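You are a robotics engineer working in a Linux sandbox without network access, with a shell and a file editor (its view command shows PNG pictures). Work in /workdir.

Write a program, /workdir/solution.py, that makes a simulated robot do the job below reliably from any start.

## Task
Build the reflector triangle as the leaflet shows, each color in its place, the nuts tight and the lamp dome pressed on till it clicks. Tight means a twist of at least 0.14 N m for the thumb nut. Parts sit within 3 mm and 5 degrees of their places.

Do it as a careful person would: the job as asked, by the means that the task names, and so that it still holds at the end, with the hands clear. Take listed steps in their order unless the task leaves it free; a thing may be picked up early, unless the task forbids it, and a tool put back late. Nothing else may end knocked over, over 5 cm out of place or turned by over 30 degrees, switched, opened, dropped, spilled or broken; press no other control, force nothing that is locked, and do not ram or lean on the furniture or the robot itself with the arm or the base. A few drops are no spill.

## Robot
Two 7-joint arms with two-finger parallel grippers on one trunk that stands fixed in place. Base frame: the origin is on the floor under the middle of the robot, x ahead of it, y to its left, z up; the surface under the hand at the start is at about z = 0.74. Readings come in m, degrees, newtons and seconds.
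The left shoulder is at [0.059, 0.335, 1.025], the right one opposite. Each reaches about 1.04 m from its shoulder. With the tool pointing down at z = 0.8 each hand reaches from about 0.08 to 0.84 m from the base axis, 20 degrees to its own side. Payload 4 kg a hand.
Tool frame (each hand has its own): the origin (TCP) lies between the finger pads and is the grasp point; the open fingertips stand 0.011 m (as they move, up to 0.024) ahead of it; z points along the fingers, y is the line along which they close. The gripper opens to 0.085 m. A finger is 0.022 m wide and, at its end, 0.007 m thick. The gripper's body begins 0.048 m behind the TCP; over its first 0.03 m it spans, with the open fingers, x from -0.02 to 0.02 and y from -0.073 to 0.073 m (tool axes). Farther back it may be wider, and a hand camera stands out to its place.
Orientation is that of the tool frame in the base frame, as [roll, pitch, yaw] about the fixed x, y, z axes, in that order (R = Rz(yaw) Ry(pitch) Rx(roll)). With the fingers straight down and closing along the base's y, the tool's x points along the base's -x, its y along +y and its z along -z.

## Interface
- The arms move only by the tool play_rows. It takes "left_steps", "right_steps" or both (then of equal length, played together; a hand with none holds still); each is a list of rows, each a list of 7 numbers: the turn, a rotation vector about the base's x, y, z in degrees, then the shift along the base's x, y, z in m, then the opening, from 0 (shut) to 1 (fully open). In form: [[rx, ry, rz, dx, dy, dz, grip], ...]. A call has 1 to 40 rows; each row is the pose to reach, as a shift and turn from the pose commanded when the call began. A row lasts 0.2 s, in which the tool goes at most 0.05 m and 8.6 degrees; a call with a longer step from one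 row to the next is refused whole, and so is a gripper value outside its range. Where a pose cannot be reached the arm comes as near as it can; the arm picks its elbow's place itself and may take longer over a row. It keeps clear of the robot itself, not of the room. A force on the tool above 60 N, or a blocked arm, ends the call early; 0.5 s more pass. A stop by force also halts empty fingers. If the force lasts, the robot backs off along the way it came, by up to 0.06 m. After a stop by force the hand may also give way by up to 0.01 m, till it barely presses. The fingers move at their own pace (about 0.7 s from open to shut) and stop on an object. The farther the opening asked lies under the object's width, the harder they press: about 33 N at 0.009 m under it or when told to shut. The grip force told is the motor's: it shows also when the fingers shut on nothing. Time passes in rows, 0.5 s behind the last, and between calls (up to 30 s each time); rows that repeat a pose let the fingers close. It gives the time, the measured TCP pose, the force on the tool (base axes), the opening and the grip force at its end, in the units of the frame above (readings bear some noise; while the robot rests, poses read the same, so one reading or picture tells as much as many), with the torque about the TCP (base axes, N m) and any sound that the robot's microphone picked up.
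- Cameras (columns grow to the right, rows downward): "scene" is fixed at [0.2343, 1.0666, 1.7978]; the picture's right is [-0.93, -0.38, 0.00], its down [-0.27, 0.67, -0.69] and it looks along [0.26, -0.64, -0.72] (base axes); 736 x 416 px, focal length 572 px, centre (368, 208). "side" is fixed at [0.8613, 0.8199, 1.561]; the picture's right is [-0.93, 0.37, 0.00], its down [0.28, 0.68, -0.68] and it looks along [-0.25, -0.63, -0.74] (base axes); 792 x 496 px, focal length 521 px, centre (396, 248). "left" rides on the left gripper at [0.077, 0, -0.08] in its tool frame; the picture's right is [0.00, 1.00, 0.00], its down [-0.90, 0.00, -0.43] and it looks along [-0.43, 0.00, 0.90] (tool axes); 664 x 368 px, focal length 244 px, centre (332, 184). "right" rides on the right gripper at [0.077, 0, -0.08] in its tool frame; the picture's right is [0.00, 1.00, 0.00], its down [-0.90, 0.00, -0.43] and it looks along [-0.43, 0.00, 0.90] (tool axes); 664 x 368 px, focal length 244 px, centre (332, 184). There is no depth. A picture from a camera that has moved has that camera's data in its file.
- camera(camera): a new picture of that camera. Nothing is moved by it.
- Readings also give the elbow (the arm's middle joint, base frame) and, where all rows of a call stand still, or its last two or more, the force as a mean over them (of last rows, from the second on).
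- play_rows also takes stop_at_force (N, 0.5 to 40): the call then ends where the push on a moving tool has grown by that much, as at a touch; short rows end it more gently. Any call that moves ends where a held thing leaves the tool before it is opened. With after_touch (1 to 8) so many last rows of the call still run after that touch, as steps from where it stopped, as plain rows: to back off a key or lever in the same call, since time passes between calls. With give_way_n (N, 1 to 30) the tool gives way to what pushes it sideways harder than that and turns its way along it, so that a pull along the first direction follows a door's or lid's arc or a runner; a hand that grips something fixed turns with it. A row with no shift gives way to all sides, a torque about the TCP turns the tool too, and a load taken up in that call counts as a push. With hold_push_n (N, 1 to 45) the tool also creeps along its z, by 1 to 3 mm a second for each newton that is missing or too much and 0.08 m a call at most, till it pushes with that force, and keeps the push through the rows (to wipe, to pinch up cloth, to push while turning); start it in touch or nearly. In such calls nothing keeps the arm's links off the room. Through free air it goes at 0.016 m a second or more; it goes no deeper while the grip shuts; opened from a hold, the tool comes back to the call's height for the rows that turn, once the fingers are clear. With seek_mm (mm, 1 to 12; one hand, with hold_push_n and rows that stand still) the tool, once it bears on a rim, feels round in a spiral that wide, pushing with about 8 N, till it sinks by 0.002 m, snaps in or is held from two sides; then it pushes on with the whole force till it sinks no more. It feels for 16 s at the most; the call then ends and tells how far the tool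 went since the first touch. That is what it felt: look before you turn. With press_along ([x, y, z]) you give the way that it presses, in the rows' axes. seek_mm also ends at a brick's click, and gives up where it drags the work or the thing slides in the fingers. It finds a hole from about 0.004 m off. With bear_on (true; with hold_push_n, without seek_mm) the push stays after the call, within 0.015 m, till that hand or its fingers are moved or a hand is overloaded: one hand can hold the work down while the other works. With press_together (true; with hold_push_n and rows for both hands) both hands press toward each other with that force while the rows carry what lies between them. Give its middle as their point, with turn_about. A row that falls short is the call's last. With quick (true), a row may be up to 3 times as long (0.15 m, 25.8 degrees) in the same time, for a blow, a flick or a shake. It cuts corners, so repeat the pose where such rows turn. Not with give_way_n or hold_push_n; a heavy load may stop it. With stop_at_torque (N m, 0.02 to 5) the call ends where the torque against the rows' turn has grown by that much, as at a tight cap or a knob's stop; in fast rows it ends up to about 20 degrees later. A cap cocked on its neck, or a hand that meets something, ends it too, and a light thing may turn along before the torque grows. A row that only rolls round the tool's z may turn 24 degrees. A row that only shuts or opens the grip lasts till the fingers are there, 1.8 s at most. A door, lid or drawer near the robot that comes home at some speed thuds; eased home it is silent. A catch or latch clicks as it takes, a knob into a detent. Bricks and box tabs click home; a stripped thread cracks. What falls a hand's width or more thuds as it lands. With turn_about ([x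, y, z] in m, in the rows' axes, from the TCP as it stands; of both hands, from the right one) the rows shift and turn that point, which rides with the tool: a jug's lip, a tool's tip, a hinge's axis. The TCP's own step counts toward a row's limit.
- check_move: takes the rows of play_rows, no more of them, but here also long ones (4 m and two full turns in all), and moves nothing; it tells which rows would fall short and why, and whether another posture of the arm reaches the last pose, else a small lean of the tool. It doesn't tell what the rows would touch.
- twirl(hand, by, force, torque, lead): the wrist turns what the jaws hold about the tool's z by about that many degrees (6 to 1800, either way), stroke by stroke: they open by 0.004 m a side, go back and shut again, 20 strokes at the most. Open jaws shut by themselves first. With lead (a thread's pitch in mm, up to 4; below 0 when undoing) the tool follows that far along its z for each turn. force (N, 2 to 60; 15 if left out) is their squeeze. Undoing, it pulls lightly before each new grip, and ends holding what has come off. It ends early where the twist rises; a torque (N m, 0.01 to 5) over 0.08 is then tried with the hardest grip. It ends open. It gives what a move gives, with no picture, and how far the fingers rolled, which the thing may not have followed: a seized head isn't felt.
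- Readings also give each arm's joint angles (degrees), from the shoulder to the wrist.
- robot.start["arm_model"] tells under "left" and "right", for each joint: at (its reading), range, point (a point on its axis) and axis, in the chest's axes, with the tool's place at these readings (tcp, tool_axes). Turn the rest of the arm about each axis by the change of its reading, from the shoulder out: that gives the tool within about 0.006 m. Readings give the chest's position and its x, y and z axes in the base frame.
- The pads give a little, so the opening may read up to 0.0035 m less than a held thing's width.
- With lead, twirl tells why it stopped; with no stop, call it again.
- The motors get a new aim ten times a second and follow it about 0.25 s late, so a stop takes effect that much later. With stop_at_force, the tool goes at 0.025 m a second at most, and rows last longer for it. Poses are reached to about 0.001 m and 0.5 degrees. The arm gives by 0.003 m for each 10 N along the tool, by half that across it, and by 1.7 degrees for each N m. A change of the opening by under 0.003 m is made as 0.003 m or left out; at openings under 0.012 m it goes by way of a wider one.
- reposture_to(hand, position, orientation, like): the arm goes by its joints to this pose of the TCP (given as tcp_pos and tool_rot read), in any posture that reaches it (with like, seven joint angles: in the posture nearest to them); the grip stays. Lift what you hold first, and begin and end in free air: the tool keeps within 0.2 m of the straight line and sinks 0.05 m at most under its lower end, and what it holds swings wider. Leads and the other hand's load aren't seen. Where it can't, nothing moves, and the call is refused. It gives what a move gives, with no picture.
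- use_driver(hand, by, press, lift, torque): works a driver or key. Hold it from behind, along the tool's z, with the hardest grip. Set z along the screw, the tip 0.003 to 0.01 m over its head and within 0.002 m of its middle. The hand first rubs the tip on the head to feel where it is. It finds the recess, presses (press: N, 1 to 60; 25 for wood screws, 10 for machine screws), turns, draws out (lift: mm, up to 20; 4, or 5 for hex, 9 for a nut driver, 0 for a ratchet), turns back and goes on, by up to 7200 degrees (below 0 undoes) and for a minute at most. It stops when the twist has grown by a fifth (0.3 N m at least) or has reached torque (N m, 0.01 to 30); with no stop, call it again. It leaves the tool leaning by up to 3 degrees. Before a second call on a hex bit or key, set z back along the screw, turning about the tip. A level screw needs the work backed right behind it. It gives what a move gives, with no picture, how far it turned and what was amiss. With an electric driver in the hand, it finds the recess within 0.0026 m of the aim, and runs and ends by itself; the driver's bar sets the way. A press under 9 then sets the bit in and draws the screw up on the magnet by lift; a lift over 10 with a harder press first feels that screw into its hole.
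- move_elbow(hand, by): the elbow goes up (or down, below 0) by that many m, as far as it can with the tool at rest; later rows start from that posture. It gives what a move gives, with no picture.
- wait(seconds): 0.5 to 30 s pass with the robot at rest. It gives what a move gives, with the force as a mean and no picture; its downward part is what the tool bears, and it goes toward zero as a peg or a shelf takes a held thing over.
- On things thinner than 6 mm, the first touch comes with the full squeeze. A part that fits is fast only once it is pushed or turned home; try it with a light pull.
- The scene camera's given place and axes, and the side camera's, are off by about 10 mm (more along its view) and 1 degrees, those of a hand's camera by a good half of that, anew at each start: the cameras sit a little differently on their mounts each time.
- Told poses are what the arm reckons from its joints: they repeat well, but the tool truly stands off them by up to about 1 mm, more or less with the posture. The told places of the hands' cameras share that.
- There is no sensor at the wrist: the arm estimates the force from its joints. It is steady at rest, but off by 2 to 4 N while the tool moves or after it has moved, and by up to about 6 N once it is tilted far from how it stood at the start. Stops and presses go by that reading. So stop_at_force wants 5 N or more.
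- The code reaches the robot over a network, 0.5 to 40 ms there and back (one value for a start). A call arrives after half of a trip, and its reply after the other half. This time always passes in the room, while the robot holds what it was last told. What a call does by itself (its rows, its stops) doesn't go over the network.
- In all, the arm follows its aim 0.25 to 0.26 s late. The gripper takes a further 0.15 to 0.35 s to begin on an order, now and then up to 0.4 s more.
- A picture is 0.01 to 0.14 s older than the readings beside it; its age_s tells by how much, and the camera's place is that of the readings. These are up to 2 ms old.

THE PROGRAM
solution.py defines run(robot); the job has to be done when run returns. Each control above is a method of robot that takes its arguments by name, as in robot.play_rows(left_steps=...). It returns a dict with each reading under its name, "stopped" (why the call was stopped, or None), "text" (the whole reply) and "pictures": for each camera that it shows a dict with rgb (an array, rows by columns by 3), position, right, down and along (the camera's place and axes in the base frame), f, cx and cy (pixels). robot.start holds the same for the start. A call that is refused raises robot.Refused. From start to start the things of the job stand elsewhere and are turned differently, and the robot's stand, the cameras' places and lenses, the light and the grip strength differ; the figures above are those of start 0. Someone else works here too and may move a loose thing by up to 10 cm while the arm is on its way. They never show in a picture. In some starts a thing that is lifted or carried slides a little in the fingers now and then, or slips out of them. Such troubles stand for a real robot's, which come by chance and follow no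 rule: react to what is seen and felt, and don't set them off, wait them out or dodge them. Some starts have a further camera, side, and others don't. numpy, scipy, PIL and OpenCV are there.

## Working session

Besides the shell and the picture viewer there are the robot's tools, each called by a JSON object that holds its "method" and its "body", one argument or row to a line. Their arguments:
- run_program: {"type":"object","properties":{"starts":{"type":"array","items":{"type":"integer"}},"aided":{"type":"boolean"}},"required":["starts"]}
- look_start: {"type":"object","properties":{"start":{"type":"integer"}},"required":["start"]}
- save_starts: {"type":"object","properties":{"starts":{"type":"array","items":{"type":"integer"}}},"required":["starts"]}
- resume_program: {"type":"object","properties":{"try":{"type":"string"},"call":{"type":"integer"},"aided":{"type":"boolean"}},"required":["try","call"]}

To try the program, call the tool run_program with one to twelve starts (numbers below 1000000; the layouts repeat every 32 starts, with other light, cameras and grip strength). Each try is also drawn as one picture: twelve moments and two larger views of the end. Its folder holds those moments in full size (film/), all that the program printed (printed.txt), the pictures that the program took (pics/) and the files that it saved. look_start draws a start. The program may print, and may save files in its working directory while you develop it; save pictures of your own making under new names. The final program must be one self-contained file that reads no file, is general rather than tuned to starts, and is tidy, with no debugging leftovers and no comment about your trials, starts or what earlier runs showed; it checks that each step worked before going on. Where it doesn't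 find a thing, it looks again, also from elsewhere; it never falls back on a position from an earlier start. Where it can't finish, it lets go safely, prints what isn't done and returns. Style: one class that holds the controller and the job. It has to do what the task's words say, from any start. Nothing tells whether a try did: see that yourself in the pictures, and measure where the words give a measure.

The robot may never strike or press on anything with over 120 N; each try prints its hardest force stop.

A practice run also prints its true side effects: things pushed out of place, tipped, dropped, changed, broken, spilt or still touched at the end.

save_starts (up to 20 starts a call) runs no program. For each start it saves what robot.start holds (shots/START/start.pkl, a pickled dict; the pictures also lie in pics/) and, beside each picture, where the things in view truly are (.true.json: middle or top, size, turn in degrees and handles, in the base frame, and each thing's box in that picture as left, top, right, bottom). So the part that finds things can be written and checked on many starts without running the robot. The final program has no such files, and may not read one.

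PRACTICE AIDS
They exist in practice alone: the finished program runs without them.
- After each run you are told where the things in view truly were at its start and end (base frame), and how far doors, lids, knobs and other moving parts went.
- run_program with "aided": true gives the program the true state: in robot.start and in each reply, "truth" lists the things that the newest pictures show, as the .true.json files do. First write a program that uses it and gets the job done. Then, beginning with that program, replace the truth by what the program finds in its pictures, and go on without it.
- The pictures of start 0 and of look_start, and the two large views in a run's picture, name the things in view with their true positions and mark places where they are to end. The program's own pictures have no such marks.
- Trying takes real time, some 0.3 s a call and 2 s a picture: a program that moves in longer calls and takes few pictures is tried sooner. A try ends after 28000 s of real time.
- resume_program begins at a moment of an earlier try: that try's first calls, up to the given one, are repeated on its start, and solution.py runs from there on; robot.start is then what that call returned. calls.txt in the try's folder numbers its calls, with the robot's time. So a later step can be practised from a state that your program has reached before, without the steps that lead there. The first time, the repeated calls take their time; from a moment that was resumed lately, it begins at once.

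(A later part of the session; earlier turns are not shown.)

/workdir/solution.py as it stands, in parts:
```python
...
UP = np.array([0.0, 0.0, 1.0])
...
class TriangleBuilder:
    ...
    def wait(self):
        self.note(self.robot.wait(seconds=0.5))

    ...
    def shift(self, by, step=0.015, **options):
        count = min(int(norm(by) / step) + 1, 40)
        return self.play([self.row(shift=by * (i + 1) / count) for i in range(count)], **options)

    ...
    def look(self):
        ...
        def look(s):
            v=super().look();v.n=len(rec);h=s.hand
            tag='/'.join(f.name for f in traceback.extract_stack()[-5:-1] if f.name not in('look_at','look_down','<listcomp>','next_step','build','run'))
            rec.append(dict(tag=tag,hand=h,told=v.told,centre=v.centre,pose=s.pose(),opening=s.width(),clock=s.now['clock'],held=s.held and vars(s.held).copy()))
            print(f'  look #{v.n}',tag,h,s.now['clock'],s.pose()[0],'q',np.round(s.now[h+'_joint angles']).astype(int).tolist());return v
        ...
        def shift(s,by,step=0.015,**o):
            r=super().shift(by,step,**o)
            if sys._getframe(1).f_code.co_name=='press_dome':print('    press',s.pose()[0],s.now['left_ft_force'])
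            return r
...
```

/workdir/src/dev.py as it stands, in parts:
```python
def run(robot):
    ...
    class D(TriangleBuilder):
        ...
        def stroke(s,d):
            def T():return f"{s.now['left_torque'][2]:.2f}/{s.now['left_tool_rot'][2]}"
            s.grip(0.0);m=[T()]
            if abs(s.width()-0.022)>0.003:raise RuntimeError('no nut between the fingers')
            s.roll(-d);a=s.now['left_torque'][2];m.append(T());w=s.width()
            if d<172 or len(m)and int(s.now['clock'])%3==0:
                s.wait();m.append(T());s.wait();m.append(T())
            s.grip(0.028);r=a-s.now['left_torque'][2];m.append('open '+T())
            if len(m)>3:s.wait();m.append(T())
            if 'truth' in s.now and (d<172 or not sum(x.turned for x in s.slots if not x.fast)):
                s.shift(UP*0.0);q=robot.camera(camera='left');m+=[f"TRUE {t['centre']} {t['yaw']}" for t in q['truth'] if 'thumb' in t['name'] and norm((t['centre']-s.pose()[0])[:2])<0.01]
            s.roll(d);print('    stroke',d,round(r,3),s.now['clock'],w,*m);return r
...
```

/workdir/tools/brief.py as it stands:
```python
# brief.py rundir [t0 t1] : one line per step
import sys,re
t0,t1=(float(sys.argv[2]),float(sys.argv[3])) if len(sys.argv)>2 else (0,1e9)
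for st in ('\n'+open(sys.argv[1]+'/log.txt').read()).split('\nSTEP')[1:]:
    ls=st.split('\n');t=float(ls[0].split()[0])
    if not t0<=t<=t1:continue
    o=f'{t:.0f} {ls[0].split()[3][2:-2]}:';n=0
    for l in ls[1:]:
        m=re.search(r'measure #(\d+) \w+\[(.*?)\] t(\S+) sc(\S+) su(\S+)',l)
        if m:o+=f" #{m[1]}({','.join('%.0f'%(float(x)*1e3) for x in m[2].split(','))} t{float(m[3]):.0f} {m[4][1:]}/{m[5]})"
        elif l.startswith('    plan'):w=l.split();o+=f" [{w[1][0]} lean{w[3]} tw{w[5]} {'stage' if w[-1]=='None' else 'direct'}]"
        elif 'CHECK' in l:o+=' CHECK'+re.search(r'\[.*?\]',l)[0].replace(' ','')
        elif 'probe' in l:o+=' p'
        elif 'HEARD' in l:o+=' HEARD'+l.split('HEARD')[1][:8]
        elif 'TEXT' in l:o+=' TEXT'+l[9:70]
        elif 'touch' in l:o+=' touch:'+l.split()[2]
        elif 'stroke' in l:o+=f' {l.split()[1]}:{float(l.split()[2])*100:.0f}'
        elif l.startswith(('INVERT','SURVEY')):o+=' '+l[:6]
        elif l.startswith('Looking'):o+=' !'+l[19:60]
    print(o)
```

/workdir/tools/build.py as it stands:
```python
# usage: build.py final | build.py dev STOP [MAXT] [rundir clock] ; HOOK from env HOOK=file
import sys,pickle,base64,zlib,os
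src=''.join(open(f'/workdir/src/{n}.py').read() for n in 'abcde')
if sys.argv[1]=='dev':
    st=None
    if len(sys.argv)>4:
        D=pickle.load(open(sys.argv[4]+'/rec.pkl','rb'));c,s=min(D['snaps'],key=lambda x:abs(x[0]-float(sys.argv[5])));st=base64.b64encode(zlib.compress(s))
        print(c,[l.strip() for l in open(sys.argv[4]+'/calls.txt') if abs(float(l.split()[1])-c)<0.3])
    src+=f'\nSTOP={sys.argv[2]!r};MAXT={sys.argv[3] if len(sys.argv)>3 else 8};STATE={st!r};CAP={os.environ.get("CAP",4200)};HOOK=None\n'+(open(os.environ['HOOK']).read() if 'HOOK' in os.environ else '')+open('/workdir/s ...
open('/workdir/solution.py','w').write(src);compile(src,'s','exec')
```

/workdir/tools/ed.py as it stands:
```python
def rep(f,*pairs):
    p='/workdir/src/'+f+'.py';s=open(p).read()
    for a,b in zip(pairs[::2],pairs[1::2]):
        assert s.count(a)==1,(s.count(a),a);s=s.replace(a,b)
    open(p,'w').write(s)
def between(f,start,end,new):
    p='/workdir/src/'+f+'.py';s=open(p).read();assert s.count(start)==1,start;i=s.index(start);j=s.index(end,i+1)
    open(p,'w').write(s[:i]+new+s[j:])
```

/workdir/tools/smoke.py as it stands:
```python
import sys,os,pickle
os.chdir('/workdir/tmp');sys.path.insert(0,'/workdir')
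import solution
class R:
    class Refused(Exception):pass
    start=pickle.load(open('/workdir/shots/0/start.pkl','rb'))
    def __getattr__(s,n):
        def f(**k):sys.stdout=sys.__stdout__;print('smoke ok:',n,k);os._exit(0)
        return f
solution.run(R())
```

```bash
cd /workdir; python3 - <<'E'
import sys;sys.path.insert(0,'tools')
from ed import *
rep('dev',"""s.shift(UP*0.0);q=robot.camera(camera='left');m+=""","""s.look();s.wait();q=s.now;m+=""")
E
CAP=6000 python3 tools/build.py dev none 8 && timeout 500 python3 -u tools/smoke.py 2>&1 | tail -5; python3 -m pyflakes solution.py 2>&1 | head
```

```text
smoke ok: reposture_to {'hand': 'left', 'position': [0.478666, 0.33502360000000003, 1.0248], 'orientation': [180, 0, -100], 'like': [0, 20, 0, 90, 0, 70, 100]}
python3.13: No module named pyflakes
```

{"method": "run_program", "body": {
  "starts": [81,100,133,135,137,138,144,158],
  "aided": true
}}

```text
start 81: the program ran to its end; ended at 1281 s after 923 calls; force stops 0; side effects: none; picture: runs/022_start81/film.png
truly, at the start (base frame, m): back plate middle [0.606, 0.07, 0.764], turned -90.0 degrees; white round reflector middle [0.572, -0.169, 0.758], turned -90.0 degrees; red round reflector middle [0.502, -0.102, 0.758], turned -90.0 degrees; yellow round reflector middle [0.654, -0.355, 0.754], turned 49.0 degrees; red round reflector middle [0.576, -0.414, 0.749], turned -72.0 degrees; white round reflector middle [0.487, -0.405, 0.749], turned -64.0 degrees; red round reflector middle [0.766, -0.29, 0.758], turned -165.0 degrees; yellow round reflector middle [0.502, -0.169, 0.758], turned -90.0 degrees; red round reflector middle [0.594, -0.098, 0.758], turned -121.0 degrees; white round reflector middle [0.656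, -0.098, 0.758], turned 17.0 degrees; red round reflector middle [0.502, -0.236, 0.758], turned -90.0 degrees; yellow round reflector middle [0.572, -0.236, 0.758], turned -90.0 degrees; red round reflector middle [0.746, -0.36, 0.749], turned -30.0 degrees; flasher unit middle [0.712, 0.205, 0.758], turned -90.0 degrees; orange face plate middle [0.511, 0.379, 0.765], turned 10.0 degrees; thumb nut middle [0.717, -0.14, 0.757], turned -90.0 degrees
truly, at the end (base frame, m): back plate middle [0.609, 0.074, 0.764], turned -89.0 degrees; white round reflector middle [0.521, 0.173, 0.763], turned -61.0 degrees; red round reflector middle [0.565, 0.148, 0.763], turned -59.0 degrees; yellow round reflector middle [0.522, 0.073, 0.763], turned 94.0 degrees; red round reflector middle [0.652, 0.049, 0.763], turned -22.0 degrees; white round reflector middle [0.523, -0.027, 0.763], turned -23.0 degrees; red round reflector middle [0.567, -0.001, 0.763], turned -124.0 degrees; yellow round reflector middle [0.609, 0.024, 0.763], turned -102.0 degrees; red round reflector middle [0.523, 0.023, 0.763], turned -120.0 degrees; white round reflector middle [0.696, 0.075, 0.763], turned 29.0 degrees; red round reflector middle [0.521, 0.123, 0.763], turned -29.0 degrees; yellow round reflector middle [0.608, 0.124, 0.763], turned -50.0 degrees; red round reflector middle [0.652, 0.099, 0.763], turned -29.0 degrees; flasher unit middle [0.58, 0.073, 0.763], turned -110.0 degrees; orange face plate middle [0.565, 0.098, 0.768], turned 31.0 degrees; thumb nut middle [0.555, 0.115, 0.771], turned -79.0 degrees
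filled 18 fast 4 clock 1280.7 real 4013 ['481s the left arm stopped: stopped in row 3 (left hand): the held thing left the tool; the']

start 100: the program ran to its end; ended at 1163 s after 883 calls; force stops 0; side effects: none; picture: runs/022_start100/film.png
truly, at the start (base frame, m): back plate middle [0.606, 0.17, 0.764], turned -90.0 degrees; white round reflector middle [0.572, -0.069, 0.758], turned -90.0 degrees; red round reflector middle [0.502, -0.002, 0.758], turned -90.0 degrees; yellow round reflector middle [0.786, -0.079, 0.749], turned 88.0 degrees; red round reflector middle [0.348, -0.185, 0.749], turned -102.0 degrees; white round reflector middle [0.523, -0.341, 0.749], turned -14.0 degrees; red round reflector middle [0.632, -0.068, 0.758], turned 145.0 degrees; yellow round reflector middle [0.502, -0.069, 0.758], turned -90.0 degrees; red round reflector middle [0.572, -0.002, 0.758], turned -90.0 degrees; white round reflector middle [0.642, -0.002, 0.758], turned -90.0 degrees; red round reflector middle [0.502, -0.136, 0.758], turned -90.0 degrees; yellow round reflector middle [0.572, -0.136, 0.758], turned -90.0 degrees; red round reflector middle [0.648, -0.13, 0.758], turned -126.0 degrees; flasher unit middle [0.712, 0.305, 0.758], turned -90.0 degrees; orange face plate middle [0.449, 0.456, 0.759], turned 78.0 degrees; thumb nut middle [0.725, -0.059, 0.757], turned 112.0 degrees
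truly, at the end (base frame, m): back plate middle [0.607, 0.171, 0.764], turned -90.0 degrees; white round reflector middle [0.694, 0.17, 0.763], turned -70.0 degrees; red round reflector middle [0.521, 0.221, 0.763], turned -71.0 degrees; yellow round reflector middle [0.608, 0.121, 0.763], turned 79.0 degrees; red round reflector middle [0.65, 0.146, 0.763], turned -62.0 degrees; white round reflector middle [0.52, 0.071, 0.763], turned 26.0 degrees; red round reflector middle [0.565, 0.246, 0.763], turned 137.0 degrees; yellow round reflector middle [0.608, 0.221, 0.763], turned -31.0 degrees; red round reflector middle [0.651, 0.196, 0.763], turned -50.0 degrees; white round reflector middle [0.522, 0.271, 0.763], turned -70.0 degrees; red round reflector middle [0.521, 0.121, 0.763], turned -60.0 degrees; yellow round reflector middle [0.521, 0.171, 0.763], turned -70.0 degrees; red round reflector middle [0.564, 0.095, 0.763], turned -136.0 degrees; flasher unit middle [0.579, 0.171, 0.763], turned -100.0 degrees; orange face plate middle [0.564, 0.196, 0.768], turned 30.0 degrees; thumb nut middle [0.555, 0.212, 0.771], turned 44.0 degrees
filled 18 fast 4 clock 1162.5 real 3862 []

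start 133: the program ran to its end; ended at 1226 s after 908 calls; force stops 0; side effects: none; picture: runs/022_start133/film.png
truly, at the start (base frame, m): back plate middle [0.656, 0.22, 0.764], turned -90.0 degrees; white round reflector middle [0.622, -0.019, 0.758], turned -90.0 degrees; red round reflector middle [0.552, 0.048, 0.758], turned -90.0 degrees; yellow round reflector middle [0.704, -0.178, 0.758], turned 169.0 degrees; red round reflector middle [0.626, -0.197, 0.755], turned 8.0 degrees; white round reflector middle [0.459, -0.22, 0.749], turned 99.0 degrees; red round reflector middle [0.823, -0.1, 0.756], turned 81.0 degrees; yellow round reflector middle [0.552, -0.019, 0.758], turned -90.0 degrees; red round reflector middle [0.622, 0.048, 0.758], turned -90.0 degrees; white round reflector middle [0.692, 0.048, 0.758], turned -90.0 degrees; red round reflector middle [0.552, -0.086, 0.758], turned -90.0 degrees; yellow round reflector middle [0.622, -0.086, 0.758], turned -90.0 degrees; red round reflector middle [0.707, -0.028, 0.758], turned -9.0 degrees; flasher unit middle [0.792, 0.428, 0.758], turned 95.0 degrees; orange face plate middle [0.597, 0.534, 0.765], turned -19.0 degrees; thumb nut middle [0.741, 0.027, 0.757], turned 0.0 degrees
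truly, at the end (base frame, m): back plate middle [0.659, 0.223, 0.764], turned -90.0 degrees; white round reflector middle [0.746, 0.223, 0.763], turned -68.0 degrees; red round reflector middle [0.617, 0.298, 0.763], turned -48.0 degrees; yellow round reflector middle [0.659, 0.173, 0.763], turned 159.0 degrees; red round reflector middle [0.615, 0.148, 0.763], turned 6.0 degrees; white round reflector middle [0.571, 0.123, 0.763], turned 129.0 degrees; red round reflector middle [0.702, 0.247, 0.763], turned 113.0 degrees; yellow round reflector middle [0.659, 0.273, 0.763], turned -30.0 degrees; red round reflector middle [0.572, 0.174, 0.763], turned -100.0 degrees; white round reflector middle [0.573, 0.323, 0.763], turned -68.0 degrees; red round reflector middle [0.702, 0.197, 0.763], turned -29.0 degrees; yellow round reflector middle [0.573, 0.223, 0.763], turned -71.0 degrees; red round reflector middle [0.573, 0.273, 0.763], turned 30.0 degrees; flasher unit middle [0.63, 0.223, 0.763], turned 75.0 degrees; orange face plate middle [0.659, 0.223, 0.768], turned -90.0 degrees; thumb nut middle [0.607, 0.265, 0.771], turned 7.0 degrees
filled 18 fast 4 clock 1226.5 real 3802 ['601s the nut part is not where it was seen']

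start 135: the program ran to its end; ended at 1373 s after 1027 calls; force stops 0; side effects: none; picture: runs/022_start135/film.png
truly, at the start (base frame, m): back plate middle [0.656, 0.07, 0.764], turned -90.0 degrees; white round reflector middle [0.622, -0.169, 0.758], turned -90.0 degrees; red round reflector middle [0.552, -0.102, 0.758], turned -90.0 degrees; yellow round reflector middle [0.723, -0.22, 0.758], turned -6.0 degrees; red round reflector middle [0.602, -0.386, 0.749], turned -156.0 degrees; white round reflector middle [0.482, -0.405, 0.749], turned 76.0 degrees; red round reflector middle [0.692, -0.169, 0.758], turned -90.0 degrees; yellow round reflector middle [0.552, -0.169, 0.758], turned -90.0 degrees; red round reflector middle [0.634, -0.11, 0.758], turned 7.0 degrees; white round reflector middle [0.692, -0.102, 0.758], turned -90.0 degrees; red round reflector middle [0.552, -0.236, 0.758], turned -90.0 degrees; yellow round reflector middle [0.622, -0.236, 0.758], turned -90.0 degrees; red round reflector middle [0.823, -0.197, 0.756], turned -157.0 degrees; flasher unit middle [0.762, 0.205, 0.758], turned -90.0 degrees; orange face plate middle [0.656, 0.34, 0.765], turned -90.0 degrees; thumb nut middle [0.748, -0.142, 0.757], turned -44.0 degrees
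truly, at the end (base frame, m): back plate middle [0.653, 0.077, 0.764], turned -88.0 degrees; white round reflector middle [0.563, 0.174, 0.763], turned -68.0 degrees; red round reflector middle [0.565, 0.125, 0.763], turned -89.0 degrees; yellow round reflector middle [0.655, 0.028, 0.763], turned 46.0 degrees; red round reflector middle [0.611, 0.001, 0.763], turned -94.0 degrees; white round reflector middle [0.569, -0.026, 0.763], turned 121.0 degrees; red round reflector middle [0.695, 0.103, 0.763], turned -91.0 degrees; yellow round reflector middle [0.566, 0.075, 0.763], turned -69.0 degrees; red round reflector middle [0.607, 0.151, 0.763], turned 9.0 degrees; white round reflector middle [0.74, 0.079, 0.763], turned -49.0 degrees; red round reflector middle [0.568, 0.025, 0.763], turned -81.0 degrees; yellow round reflector middle [0.652, 0.127, 0.763], turned 174.0 degrees; red round reflector middle [0.697, 0.054, 0.763], turned -145.0 degrees; flasher unit middle [0.624, 0.076, 0.763], turned -98.0 degrees; orange face plate middle [0.652, 0.077, 0.768], turned -88.0 degrees; thumb nut middle [0.599, 0.117, 0.771], turned -42.0 degrees
filled 18 fast 4 clock 1372.8 real 4230 ['259s the left arm stopped: stopped in row 8 (left hand): the held thing left the tool; the', '336s the red part is not where it was seen', '394s the right arm stopped: stopped in row 5 (right hand): the held thing left the tool; t', '603s the yellow part does not go in']

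start 137: the program ran to its end; ended at 1170 s after 863 calls; force stops 0; side effects: none; picture: runs/022_start137/film.png
truly, at the start (base frame, m): back plate middle [0.606, 0.22, 0.764], turned -90.0 degrees; white round reflector middle [0.593, -0.033, 0.758], turned 2.0 degrees; red round reflector middle [0.502, 0.048, 0.758], turned -90.0 degrees; yellow round reflector middle [0.651, -0.134, 0.758], turned 97.0 degrees; red round reflector middle [0.476, -0.201, 0.754], turned 176.0 degrees; white round reflector middle [0.525, -0.26, 0.749], turned -69.0 degrees; red round reflector middle [0.642, -0.019, 0.758], turned -90.0 degrees; yellow round reflector middle [0.502, -0.019, 0.758], turned -90.0 degrees; red round reflector middle [0.572, 0.048, 0.758], turned -90.0 degrees; white round reflector middle [0.632, 0.037, 0.758], turned 112.0 degrees; red round reflector middle [0.441, -0.108, 0.756], turned -101.0 degrees; yellow round reflector middle [0.572, -0.086, 0.758], turned -90.0 degrees; red round reflector middle [0.692, -0.204, 0.754], turned -136.0 degrees; flasher unit middle [0.712, 0.355, 0.758], turned -90.0 degrees; orange face plate middle [0.49, 0.54, 0.762], turned 68.0 degrees; thumb nut middle [0.725, 0.024, 0.757], turned -7.0 degrees
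truly, at the end (base frame, m): back plate middle [0.608, 0.224, 0.764], turned -90.0 degrees; white round reflector middle [0.521, 0.324, 0.763], turned 32.0 degrees; red round reflector middle [0.565, 0.299, 0.763], turned -40.0 degrees; yellow round reflector middle [0.522, 0.224, 0.763], turned 117.0 degrees; red round reflector middle [0.566, 0.149, 0.763], turned 175.0 degrees; white round reflector middle [0.695, 0.225, 0.763], turned -28.0 degrees; red round reflector middle [0.522, 0.174, 0.763], turned -89.0 degrees; yellow round reflector middle [0.608, 0.275, 0.763], turned -59.0 degrees; red round reflector middle [0.521, 0.274, 0.763], turned -59.0 degrees; white round reflector middle [0.523, 0.124, 0.763], turned 113.0 degrees; red round reflector middle [0.651, 0.25, 0.763], turned -79.0 degrees; yellow round reflector middle [0.608, 0.175, 0.763], turned -99.0 degrees; red round reflector middle [0.652, 0.2, 0.763], turned -145.0 degrees; flasher unit middle [0.58, 0.224, 0.763], turned -106.0 degrees; orange face plate middle [0.565, 0.249, 0.768], turned 31.0 degrees; thumb nut middle [0.556, 0.182, 0.771], turned -13.0 degrees
filled 18 fast 4 clock 1170.0 real 3704 []

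start 138: the program ran to its end; ended at 1173 s after 870 calls; force stops 0; side effects: none; picture: runs/022_start138/film.png
truly, at the start (base frame, m): back plate middle [0.606, 0.17, 0.764], turned -90.0 degrees; white round reflector middle [0.572, -0.069, 0.758], turned -90.0 degrees; red round reflector middle [0.502, -0.002, 0.758], turned -90.0 degrees; yellow round reflector middle [0.783, -0.225, 0.754], turned 168.0 degrees; red round reflector middle [0.448, -0.194, 0.758], turned -93.0 degrees; white round reflector middle [0.475, -0.296, 0.749], turned -168.0 degrees; red round reflector middle [0.774, -0.121, 0.756], turned -127.0 degrees; yellow round reflector middle [0.502, -0.069, 0.758], turned -90.0 degrees; red round reflector middle [0.572, -0.002, 0.758], turned -90.0 degrees; white round reflector middle [0.743, -0.029, 0.758], turned 12.0 degrees; red round reflector middle [0.502, -0.136, 0.758], turned -90.0 degrees; yellow round reflector middle [0.609, -0.164, 0.758], turned 74.0 degrees; red round reflector middle [0.63, -0.08, 0.758], turned -90.0 degrees; flasher unit middle [0.698, 0.375, 0.758], turned 77.0 degrees; orange face plate middle [0.509, 0.437, 0.764], turned -9.0 degrees; thumb nut middle [0.749, 0.205, 0.757], turned -54.0 degrees
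truly, at the end (base frame, m): back plate middle [0.61, 0.171, 0.764], turned -91.0 degrees; white round reflector middle [0.52, 0.073, 0.763], turned -81.0 degrees; red round reflector middle [0.525, 0.223, 0.763], turned -62.0 degrees; yellow round reflector middle [0.609, 0.121, 0.763], turned -170.0 degrees; red round reflector middle [0.654, 0.195, 0.763], turned -53.0 degrees; white round reflector middle [0.696, 0.169, 0.763], turned -131.0 degrees; red round reflector middle [0.652, 0.145, 0.763], turned -70.0 degrees; yellow round reflector middle [0.611, 0.221, 0.763], turned -42.0 degrees; red round reflector middle [0.522, 0.123, 0.763], turned -101.0 degrees; white round reflector middle [0.526, 0.273, 0.763], turned 31.0 degrees; red round reflector middle [0.565, 0.098, 0.763], turned -51.0 degrees; yellow round reflector middle [0.523, 0.173, 0.763], turned 72.0 degrees; red round reflector middle [0.569, 0.247, 0.763], turned -62.0 degrees; orange face plate middle [0.61, 0.171, 0.768], turned -92.0 degrees; thumb nut middle [0.556, 0.131, 0.771], turned -97.0 degrees; thumb nut middle [0.558, 0.214, 0.771], turned 123.0 degrees
filled 18 fast 4 clock 1173.2 real 3746 []

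start 144: the program ran to its end; ended at 1235 s after 929 calls; force stops 0; side effects: none; picture: runs/022_start144/film.png
truly, at the start (base frame, m): back plate middle [0.606, 0.12, 0.764], turned -90.0 degrees; white round reflector middle [0.572, -0.119, 0.758], turned -90.0 degrees; red round reflector middle [0.502, -0.052, 0.758], turned -90.0 degrees; yellow round reflector middle [0.738, -0.175, 0.758], turned -5.0 degrees; red round reflector middle [0.549, -0.384, 0.749], turned -58.0 degrees; white round reflector middle [0.518, -0.28, 0.758], turned -33.0 degrees; red round reflector middle [0.78, -0.24, 0.754], turned -88.0 degrees; yellow round reflector middle [0.502, -0.119, 0.758], turned -90.0 degrees; red round reflector middle [0.577, -0.064, 0.758], turned 18.0 degrees; white round reflector middle [0.671, -0.063, 0.758], turned -172.0 degrees; red round reflector middle [0.502, -0.186, 0.758], turned -90.0 degrees; yellow round reflector middle [0.565, -0.197, 0.758], turned -156.0 degrees; red round reflector middle [0.74, -0.298, 0.755], turned -108.0 degrees; flasher unit middle [0.712, 0.255, 0.758], turned -90.0 degrees; orange face plate middle [0.606, 0.39, 0.765], turned -90.0 degrees; thumb nut middle [0.745, -0.089, 0.757], turned 21.0 degrees
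truly, at the end (base frame, m): back plate middle [0.604, 0.126, 0.764], turned -88.0 degrees; white round reflector middle [0.521, 0.023, 0.763], turned -106.0 degrees; red round reflector middle [0.52, 0.073, 0.763], turned -78.0 degrees; yellow round reflector middle [0.517, 0.124, 0.763], turned 29.0 degrees; red round reflector middle [0.564, 0.05, 0.763], turned 4.0 degrees; white round reflector middle [0.691, 0.129, 0.763], turned 28.0 degrees; red round reflector middle [0.647, 0.153, 0.763], turned -64.0 degrees; yellow round reflector middle [0.606, 0.076, 0.763], turned -69.0 degrees; red round reflector middle [0.516, 0.173, 0.763], turned 40.0 degrees; white round reflector middle [0.515, 0.223, 0.763], turned -151.0 degrees; red round reflector middle [0.558, 0.2, 0.763], turned -88.0 degrees; yellow round reflector middle [0.603, 0.176, 0.763], turned -124.0 degrees; red round reflector middle [0.649, 0.103, 0.763], turned -106.0 degrees; flasher unit middle [0.576, 0.125, 0.763], turned -108.0 degrees; orange face plate middle [0.605, 0.126, 0.768], turned -88.0 degrees; thumb nut middle [0.55, 0.166, 0.771], turned 42.0 degrees
filled 18 fast 4 clock 1234.5 real 3924 ['156s the white part is not where it was seen', '568s the left arm stopped: stopped in row 3 (left hand): the held thing left the tool; the']

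start 158: the program ran to its end; ended at 1249 s after 960 calls; force stops 0; side effects: none; picture: runs/022_start158/film.png
truly, at the start (base frame, m): back plate middle [0.656, 0.12, 0.764], turned -90.0 degrees; white round reflector middle [0.622, -0.119, 0.758], turned -90.0 degrees; red round reflector middle [0.552, -0.052, 0.758], turned -90.0 degrees; yellow round reflector middle [0.685, -0.137, 0.758], turned -46.0 degrees; red round reflector middle [0.477, -0.351, 0.749], turned 167.0 degrees; white round reflector middle [0.633, -0.396, 0.749], turned 113.0 degrees; red round reflector middle [0.705, -0.303, 0.754], turned -148.0 degrees; yellow round reflector middle [0.552, -0.119, 0.758], turned -90.0 degrees; red round reflector middle [0.622, -0.052, 0.758], turned -90.0 degrees; white round reflector middle [0.697, -0.062, 0.758], turned 92.0 degrees; red round reflector middle [0.555, -0.208, 0.758], turned 4.0 degrees; yellow round reflector middle [0.622, -0.186, 0.758], turned -90.0 degrees; red round reflector middle [0.792, -0.267, 0.758], turned 84.0 degrees; flasher unit middle [0.789, 0.338, 0.758], turned -161.0 degrees; orange face plate middle [0.535, 0.383, 0.762], turned 179.0 degrees; thumb nut middle [0.767, -0.09, 0.757], turned -90.0 degrees
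truly, at the end (base frame, m): back plate middle [0.659, 0.122, 0.764], turned -90.0 degrees; white round reflector middle [0.745, 0.122, 0.763], turned -70.0 degrees; red round reflector middle [0.572, 0.172, 0.763], turned -40.0 degrees; yellow round reflector middle [0.658, 0.172, 0.763], turned 5.0 degrees; red round reflector middle [0.702, 0.147, 0.763], turned 137.0 degrees; white round reflector middle [0.572, 0.022, 0.763], turned 152.0 degrees; red round reflector middle [0.702, 0.097, 0.763], turned -144.0 degrees; yellow round reflector middle [0.658, 0.072, 0.763], turned -50.0 degrees; red round reflector middle [0.615, 0.197, 0.763], turned -80.0 degrees; white round reflector middle [0.572, 0.222, 0.763], turned 112.0 degrees; red round reflector middle [0.572, 0.072, 0.763], turned -6.0 degrees; yellow round reflector middle [0.572, 0.122, 0.763], turned -69.0 degrees; red round reflector middle [0.615, 0.047, 0.763], turned 103.0 degrees; flasher unit middle [0.63, 0.122, 0.763], turned 179.0 degrees; orange face plate middle [0.615, 0.097, 0.768], turned 150.0 degrees; thumb nut middle [0.678, 0.122, 0.771], turned -161.0 degrees
filled 18 fast 4 clock 1249.0 real 4057 ['121s the white part is not where it was seen']
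```

```bash
cd /workdir; cp -r src src_022; for s in 81 100 135; do echo == $s; grep "stroke" runs/022_start$s/log.txt | grep -v "stroke 172" | cut -c5-170; done; echo; for s in 81 100 133 135 137 138 144 158; do echo -n "$s: "; grep TRUE runs/022_start$s/log.txt | awk '{printf "%s:%s%s ",$2,$(NF-1),$NF}'; echo; done
```

```text
== 81
ok #119 tighten/stroke left 756.5 [0.6264 0.0711 0.797 ] q [5, 66, -50, 62, 47, 71, -10]
ok #120 tighten/stroke left 885.8 [0.6258 0.0707 0.797 ] q [6, 64, -45, 62, 43, 70, -54]
stroke 126 0.26 889.1 0.022 -0.13/132.0 0.20/5.8 0.11/5.7 -0.01/5.6 open -0.06/5.6 -0.06/5.6
ok #121 tighten/stroke left 896.4 [0.6258 0.0711 0.7971] q [39, 59, 33, 64, -31, 66, -116]
stroke 22 0.15 898.5 0.0212 0.04/132.0 0.18/110.3 0.14/110.1 0.08/110.1 open 0.03/109.8 0.03/109.9
ok #122 tighten/stroke left 905.7 [0.6259 0.0711 0.797 ] q [39, 58, 33, 64, -31, 65, -116]
stroke 22 0.11 907.8 0.0212 0.04/131.9 0.21/110.3 0.13/110.2 0.11/110.1 open 0.10/109.6 0.10/109.6
ok #124 tighten/stroke left 919.7 [0.5563 0.1144 0.7977] q [-2, 57, -48, 84, 46, 60, -16]
ok #125 tighten/stroke left 1030.9 [0.5552 0.1146 0.7982] q [14, 48, -17, 84, 17, 50, -42]
stroke 126 0.06 1034.4 0.0216 0.00/131.9 0.20/5.6 0.21/5.6 0.19/5.6 open 0.14/5.6 0.13/5.6 TRUE [0.556, 0.115, 0.771] -75.0
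ok #126 tighten/stroke left 1041.6 [0.5555 0.1141 0.7976] q [45, 51, 38, 86, -36, 56, -106]
stroke 22 0.26 1043.6 0.0216 -0.13/131.8 0.25/110.1 0.15/109.9 0.11/109.8 open -0.01/109.8 -0.02/109.8 TRUE [0.555, 0.115, 0.771] -79.0
ok #127 tighten/stroke left 1050.8 [0.5555 0.1143 0.798 ] q [45, 51, 38, 86, -36, 56, -106]
stroke 22 0.35 1052.7 0.0216 0.06/131.7 0.49/110.4 0.41/110.1 0.25/110.0 open 0.14/109.7 0.14/109.7 TRUE [0.555, 0.115, 0.771] -80.0
ok #129 tighten/stroke left 1066.4 [0.5555 0.0308 0.7972] q [8, 62, -51, 74, 48, 66, -22]
ok #130 tighten/stroke left 1182.8 [0.5549 0.032  0.7976] q [10, 58, -43, 75, 41, 62, -64]
stroke 126 0.22 1186.2 0.0216 0.11/131.6 0.27/6.3 0.31/6.1 0.24/6.0 open 0.05/5.5 0.06/5.5
ok #131 tighten/stroke left 1193.7 [0.5554 0.0314 0.7975] q [49, 54, 35, 77, -33, 59, -118]
stroke 22 0.04 1195.7 0.022 -0.12/131.7 0.09/110.1 0.04/110.1 0.01/110.0 open 0.05/109.5 0.04/109.5
ok #132 tighten/stroke left 1203.4 [0.5549 0.0316 0.7975] q [49, 54, 36, 77, -33, 60, -118]
stroke 22 0.13 1205.5 0.022 0.05/131.8 0.08/110.1 0.06/109.8 0.06/109.7 open -0.05/109.7 -0.05/109.7
ok #133 tighten/stroke left 1212.7 [0.5552 0.0312 0.7975] q [49, 54, 35, 77, -33, 59, -118]
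stroke 22 0.24 1214.6 0.022 0.24/131.8 0.37/109.9 0.14/109.9 0.17/109.8 open 0.13/109.8 0.14/109.8
== 100
ok #111 tighten/stroke left 629.7 [0.6255 0.1681 0.7968] q [-7, 62, -50, 72, 48, 67, -6]
ok #112 tighten/stroke left 747.4 [0.6255 0.1689 0.7976] q [-5, 60, -44, 72, 42, 64, -49]
stroke 126 0.24 750.5 0.0216 -0.17/132.2 0.32/6.4 0.19/6.3 0.22/6.3 open 0.08/6.0 0.10/6.0
ok #113 tighten/stroke left 758.0 [0.6252 0.1681 0.7975] q [32, 54, 33, 74, -31, 60, -105]
stroke 22 0.05 760.0 0.022 0.11/132.2 -0.04/110.2 -0.08/110.1 -0.10/110.1 open -0.09/110.1 -0.10/110.1
ok #114 tighten/stroke left 767.3 [0.6255 0.1686 0.7975] q [32, 55, 34, 74, -31, 60, -105]
stroke 22 0.04 769.3 0.022 -0.15/132.2 0.04/110.3 0.04/110.3 0.02/110.3 open 0.00/110.0 0.01/110.0
ok #115 tighten/stroke left 777.0 [0.6251 0.1684 0.7977] q [32, 55, 34, 74, -31, 61, -105]
stroke 22 0.1 778.9 0.022 -0.01/132.1 0.14/110.2 0.13/110.1 0.07/110.1 open 0.04/110.1 0.02/110.1
ok #116 tighten/stroke left 789.1 [0.6257 0.1682 0.7973] q [32, 55, 33, 74, -31, 60, -105]
stroke 22 0.17 791.0 0.022 0.04/132.0 0.24/110.2 0.18/110.1 0.17/110.1 open 0.07/110.1 0.06/110.1
ok #117 tighten/stroke left 798.3 [0.6255 0.1679 0.7976] q [32, 55, 34, 74, -31, 60, -105]
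stroke 22 0.24 800.1 0.022 -0.02/131.8 0.21/110.3 0.19/110.2 0.13/110.1 open -0.03/110.0 -0.02/110.0
ok #119 tighten/stroke left 811.8 [0.556  0.2117 0.7969] q [-9, 50, -38, 91, 37, 52, -3]
ok #120 tighten/stroke left 931.0 [0.5552 0.2123 0.797 ] q [8, 44, -9, 92, 9, 45, -26]
stroke 126 0.17 934.4 0.0212 -0.12/132.1 0.07/5.9 -0.11/5.9 0.04/5.9 open -0.10/5.9 -0.09/5.9 TRUE [0.555, 0.213, 0.771] 50.0
ok #121 tighten/stroke left 941.7 [0.5552 0.2126 0.7968] q [39, 50, 44, 93, -41, 55, -90]
stroke 22 0.12 943.5 0.022 -0.15/132.0 0.27/110.3 0.11/110.1 0.11/110.1 open 0.15/110.1 0.15/110.1 TRUE [0.555, 0.213, 0.771] 44.0
ok #122 tighten/stroke left 951.7 [0.5555 0.2116 0.7969] q [39, 50, 44, 93, -41, 55, -91]
stroke 22 0.23 953.5 0.0216 0.00/131.8 0.24/110.3 0.12/110.2 0.07/110.1 open 0.01/110.1 0.00/110.1 TRUE [0.555, 0.213, 0.771] 43.0
ok #124 tighten/stroke left 964.8 [0.555  0.1292 0.7972] q [2, 52, -37, 86, 36, 55, -9]
ok #125 tighten/stroke left 1080.1 [0.5544 0.1293 0.7976] q [13, 47, -15, 86, 15, 48, -40]
stroke 126 0.18 1083.4 0.022 0.02/131.9 0.26/6.0 0.11/5.9 0.04/5.9 open 0.08/5.9 0.08/5.9
ok #126 tighten/stroke left 1091.1 [0.5549 0.1297 0.7969] q [43, 50, 38, 87, -35, 55, -104]
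stroke 22 0.18 1092.9 0.0212 0.00/131.8 0.05/110.1 0.05/110.0 0.00/110.0 open -0.13/110.0 -0.13/110.0
ok #127 tighten/stroke left 1100.5 [0.555  0.1295 0.797 ] q [43, 50, 38, 88, -36, 55, -104]
stroke 22 0.12 1102.3 0.0212 -0.18/132.0 0.11/110.0 0.10/109.9 0.02/109.9 open -0.01/109.9 -0.01/109.9
== 135
ok #132 tighten/stroke left 829.5 [0.6725 0.0721 0.7972] q [8, 69, -45, 48, 43, 76, -1]
ok #133 tighten/stroke left 953.0 [0.6723 0.0723 0.7975] q [13, 65, -29, 49, 28, 71, -42]
stroke 126 0.34 956.3 0.0216 0.00/132.2 0.25/6.5 0.14/6.3 0.10/6.2 open -0.09/6.1 -0.09/6.1
ok #134 tighten/stroke left 963.6 [0.6722 0.0722 0.7974] q [39, 67, 48, 50, -45, 77, -113]
stroke 22 0.1 965.8 0.0221 -0.09/131.8 0.20/110.6 0.16/110.4 0.15/110.3 open 0.10/110.0 0.11/110.0
ok #135 tighten/stroke left 975.0 [0.6731 0.072  0.7974] q [39, 67, 48, 50, -45, 77, -113]
stroke 22 0.09 977.0 0.0221 0.00/131.9 0.13/110.3 0.09/110.2 0.06/110.2 open 0.04/110.1 0.04/110.2
ok #136 tighten/stroke left 984.3 [0.6725 0.0726 0.7974] q [39, 67, 48, 51, -45, 76, -112]
stroke 22 0.16 986.3 0.0221 -0.14/132.0 0.02/110.3 -0.01/110.2 -0.05/110.2 open -0.14/109.7 -0.13/109.8
ok #138 tighten/stroke left 997.8 [0.6008 0.1161 0.7977] q [3, 57, -39, 74, 38, 61, -6]
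ok #139 tighten/stroke left 1120.1 [0.6004 0.1163 0.7976] q [1, 59, -43, 74, 41, 63, -55]
stroke 126 0.24 1123.5 0.0211 0.03/132.2 0.24/6.2 0.01/6.1 0.00/6.1 open 0.00/6.1 0.00/6.1 TRUE [0.601, 0.117, 0.771] -36.0
ok #140 tighten/stroke left 1131.2 [0.6003 0.1164 0.7974] q [39, 54, 35, 76, -33, 60, -109]
stroke 22 0.21 1133.1 0.0221 0.02/132.2 0.25/110.3 0.11/110.2 0.12/110.2 open 0.04/110.2 0.04/110.2 TRUE [0.601, 0.117, 0.771] -42.0
ok #141 tighten/stroke left 1140.5 [0.6004 0.1161 0.7973] q [39, 54, 35, 76, -33, 60, -109]
stroke 22 0.26 1142.4 0.0221 -0.03/132.2 0.16/110.5 0.06/110.4 0.06/110.4 open -0.10/109.9 -0.10/109.9 TRUE [0.601, 0.117, 0.771] -43.0
ok #143 tighten/stroke left 1157.3 [0.6007 0.0339 0.7974] q [10, 63, -44, 64, 42, 68, -13]
ok #144 tighten/stroke left 1281.6 [0.6008 0.0339 0.7984] q [11, 63, -44, 64, 41, 68, -58]
stroke 126 0.02 1284.8 0.0216 0.07/131.8 0.02/5.9 0.05/5.8 0.00/5.8 open 0.00/5.8 0.00/5.8
ok #145 tighten/stroke left 1294.5 [0.601  0.0348 0.7964] q [44, 58, 35, 66, -32, 65, -119]
stroke 22 0.23 1296.6 0.0216 0.00/131.6 0.29/110.2 0.32/110.1 0.17/110.1 open 0.06/109.6 0.07/109.6
ok #146 tighten/stroke left 1303.8 [0.6005 0.0344 0.7971] q [44, 58, 34, 66, -32, 65, -119]
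stroke 22 0.23 1305.9 0.0216 -0.01/131.7 0.26/110.3 0.14/110.2 0.20/110.1 open 0.03/109.6 0.03/109.6

81: 172:0.776]127.0 126:0.771]-75.0 22:0.771]-79.0 22:0.771]-80.0 
100: 172:0.776]-112.0 126:0.771]50.0 22:0.771]44.0 22:0.771]43.0 
133: 172:0.776]-142.0 126:0.771]8.0 22:0.771]8.0 22:0.771]7.0 
135: 172:0.776]162.0 126:0.771]-36.0 22:0.771]-42.0 22:0.771]-43.0 
137: 172:0.776]-158.0 126:0.771]-5.0 22:0.771]-12.0 22:0.771]-12.0 
138: 172:0.776]122.0 126:0.771]-94.0 22:0.771]-97.0 22:0.771]-97.0 
144: 172:0.776]-113.0 126:0.771]47.0 22:0.771]41.0 22:0.771]40.0 
158: 172:0.776]57.0 126:0.771]-155.0 22:0.771]-161.0 22:0.771]-162.0 
```

View /workdir/runs/022_start135/film.png

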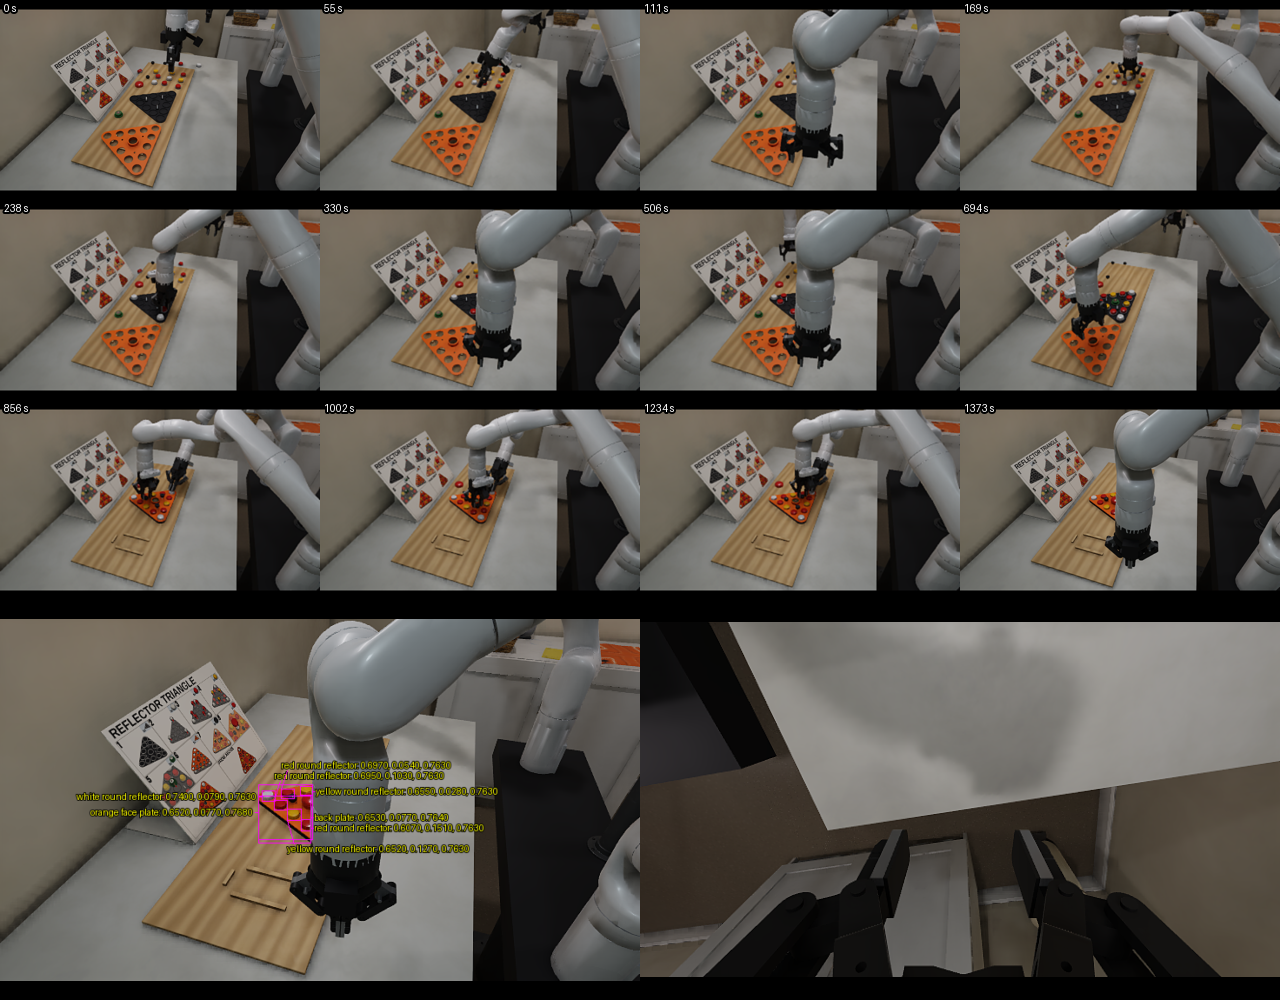

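```bash
cd /workdir; cat > tmp/u7.py <<'E'
import re,numpy as np
for s,ang in zip((81,100,133,135,137,138,144,158),(2179,2177,2183,2177,2186,2191,2179,2191)):
    L=open(f'/workdir/runs/022_start{s}/log.txt').read().split('\n')
    g=np.median([float(l.split()[-1]) for l in L if l.startswith('    hold')]);R={0:[],1:[]}
    for l in L:
        if l.startswith('    stroke'):
            w=l.split();R[w[1]!='172'].append((float(w[2]),float(w[6].split('/')[0])-float(w[5].split('/')[0])))
    print(s,g,ang,'free',np.mean(R[0],0).round(2),np.std(R[0],0).round(2),'tight',len(R[1]),np.mean(R[1],0).round(2),np.std(R[1],0).round(2))
E
python3 tmp/u7.py; cat > tools/lastpics.py <<'E'
import sys,glob,os,cv2,numpy as np
ims=[]
for d in sys.argv[1:]:
    f=max(glob.glob(d+'/pics/*.png'),key=lambda f:int(os.path.basename(f).split('_')[0]));im=cv2.imread(f)[0:330,150:520].copy()
    cv2.putText(im,d.split('start')[1],(4,16),0,0.6,(255,0,0),2);ims.append(im)
ims+=[ims[0]*0]*(-len(ims)%4);cv2.imwrite('/workdir/tmp/m.png',np.vstack([np.hstack(ims[i:i+4]) for i in range(0,len(ims),4)]))
E
python3 tools/lastpics.py runs/022_start*; for s in 81 100 133 135 137 138 144 158; do python3 tools/brief.py runs/022_start$s 1000 2000 | tail -3 | head -2| cut -c1-260 | sed 's/#.*CHECK/CHECK/' | tr '\n' ' '; grep -A1 "HEARD : snap" runs/022_start$s/log.txt | tail -1; done
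```

```text
81 32.75 2179 free [0.01 0.05] [0.05 0.13] tight 10 [0.18 0.22] [0.09 0.12]
100 27.8 2177 free [ 0.02 -0.02] [0.06 0.13] tight 12 [0.15 0.21] [0.07 0.16]
133 44.7 2183 free [0.01 0.  ] [0.07 0.09] tight 9 [0.28 0.3 ] [0.12 0.09]
135 27.8 2177 free [0.01 0.03] [0.06 0.11] tight 10 [0.19 0.2 ] [0.09 0.1 ]
137 39.849999999999994 2186 free [-0.   -0.02] [0.07 0.08] tight 9 [0.29 0.31] [0.03 0.08]
138 40.7 2191 free [ 0.   -0.01] [0.06 0.08] tight 9 [0.3  0.25] [0.07 0.08]
144 34.7 2179 free [ 0.03 -0.  ] [0.08 0.09] tight 9 [0.22 0.25] [0.1  0.17]
158 42.8 2191 free [0.03 0.03] [0.09 0.11] tight 9 [0.32 0.28] [0.09 0.16]
    press [0.5803 0.0723 0.8147] [-6.8, 3.2, 26.9]
1104 dome: CHECK[0.2,-0.5,-0.4] p p 1148 : touch:press_dome HEARD : snap      press [0.5792 0.1699 0.8138] [-1.2, 1.9, 13.3]
    press [0.6307 0.2225 0.8137] [-5.4, 2.2, 17.5]
    press [0.6239 0.0766 0.8136] [-3.0, -0.1, 10.9]
1109 dome: CHECK[0.6,0.2,-1.1] p p 1156 : touch:press_dome HEARD : snap      press [0.5789 0.2237 0.8137] [-4.6, -0.2, 13.6]
1114 dome: CHECK[0.9,0.5,-1.4] p 1158 : touch:press_dome HEARD : snap      press [0.5801 0.1706 0.8138] [-4.6, 1.3, 19.5]
    press [0.5752 0.1255 0.8138] [-5.3, 4.2, 22.7]
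    press [0.6301 0.1226 0.8138] [-4.2, 1.1, 20.7]Traceback (most recent call last):
  File "/workdir/tools/brief.py", line 17, in <module>
    elif 'stroke' in l:o+=f' {l.split()[1]}:{float(l.split()[2])*100:.0f}'
                                             ~~~~~^^^^^^^^^^^^^^
ValueError: could not convert string to float: 'tighten/stroke'
Traceback (most recent call last):
  File "/workdir/tools/brief.py", line 17, in <module>
    elif 'stroke' in l:o+=f' {l.split()[1]}:{float(l.split()[2])*100:.0f}'
                                             ~~~~~^^^^^^^^^^^^^^
ValueError: could not convert string to float: 'tighten/stroke'
Traceback (most recent call last):
  File "/workdir/tools/brief.py", line 17, in <module>
    elif 'stroke' in l:o+=f' {l.split()[1]}:{float(l.split()[2])*100:.0f}'
                                             ~~~~~^^^^^^^^^^^^^^
ValueError: could not convert string to float: 'tighten/stroke'
Traceback (most recent call last):
  File "/workdir/tools/brief.py", line 17, in <module>
    elif 'stroke' in l:o+=f' {l.split()[1]}:{float(l.split()[2])*100:.0f}'
                                             ~~~~~^^^^^^^^^^^^^^
ValueError: could not convert string to float: 'tighten/stroke'
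Traceback (most recent call last):
  File "/workdir/tools/brief.py", line 17, in <module>
    elif 'stroke' in l:o+=f' {l.split()[1]}:{float(l.split()[2])*100:.0f}'
                                             ~~~~~^^^^^^^^^^^^^^
ValueError: could not convert string to float: 'tighten/stroke'
```

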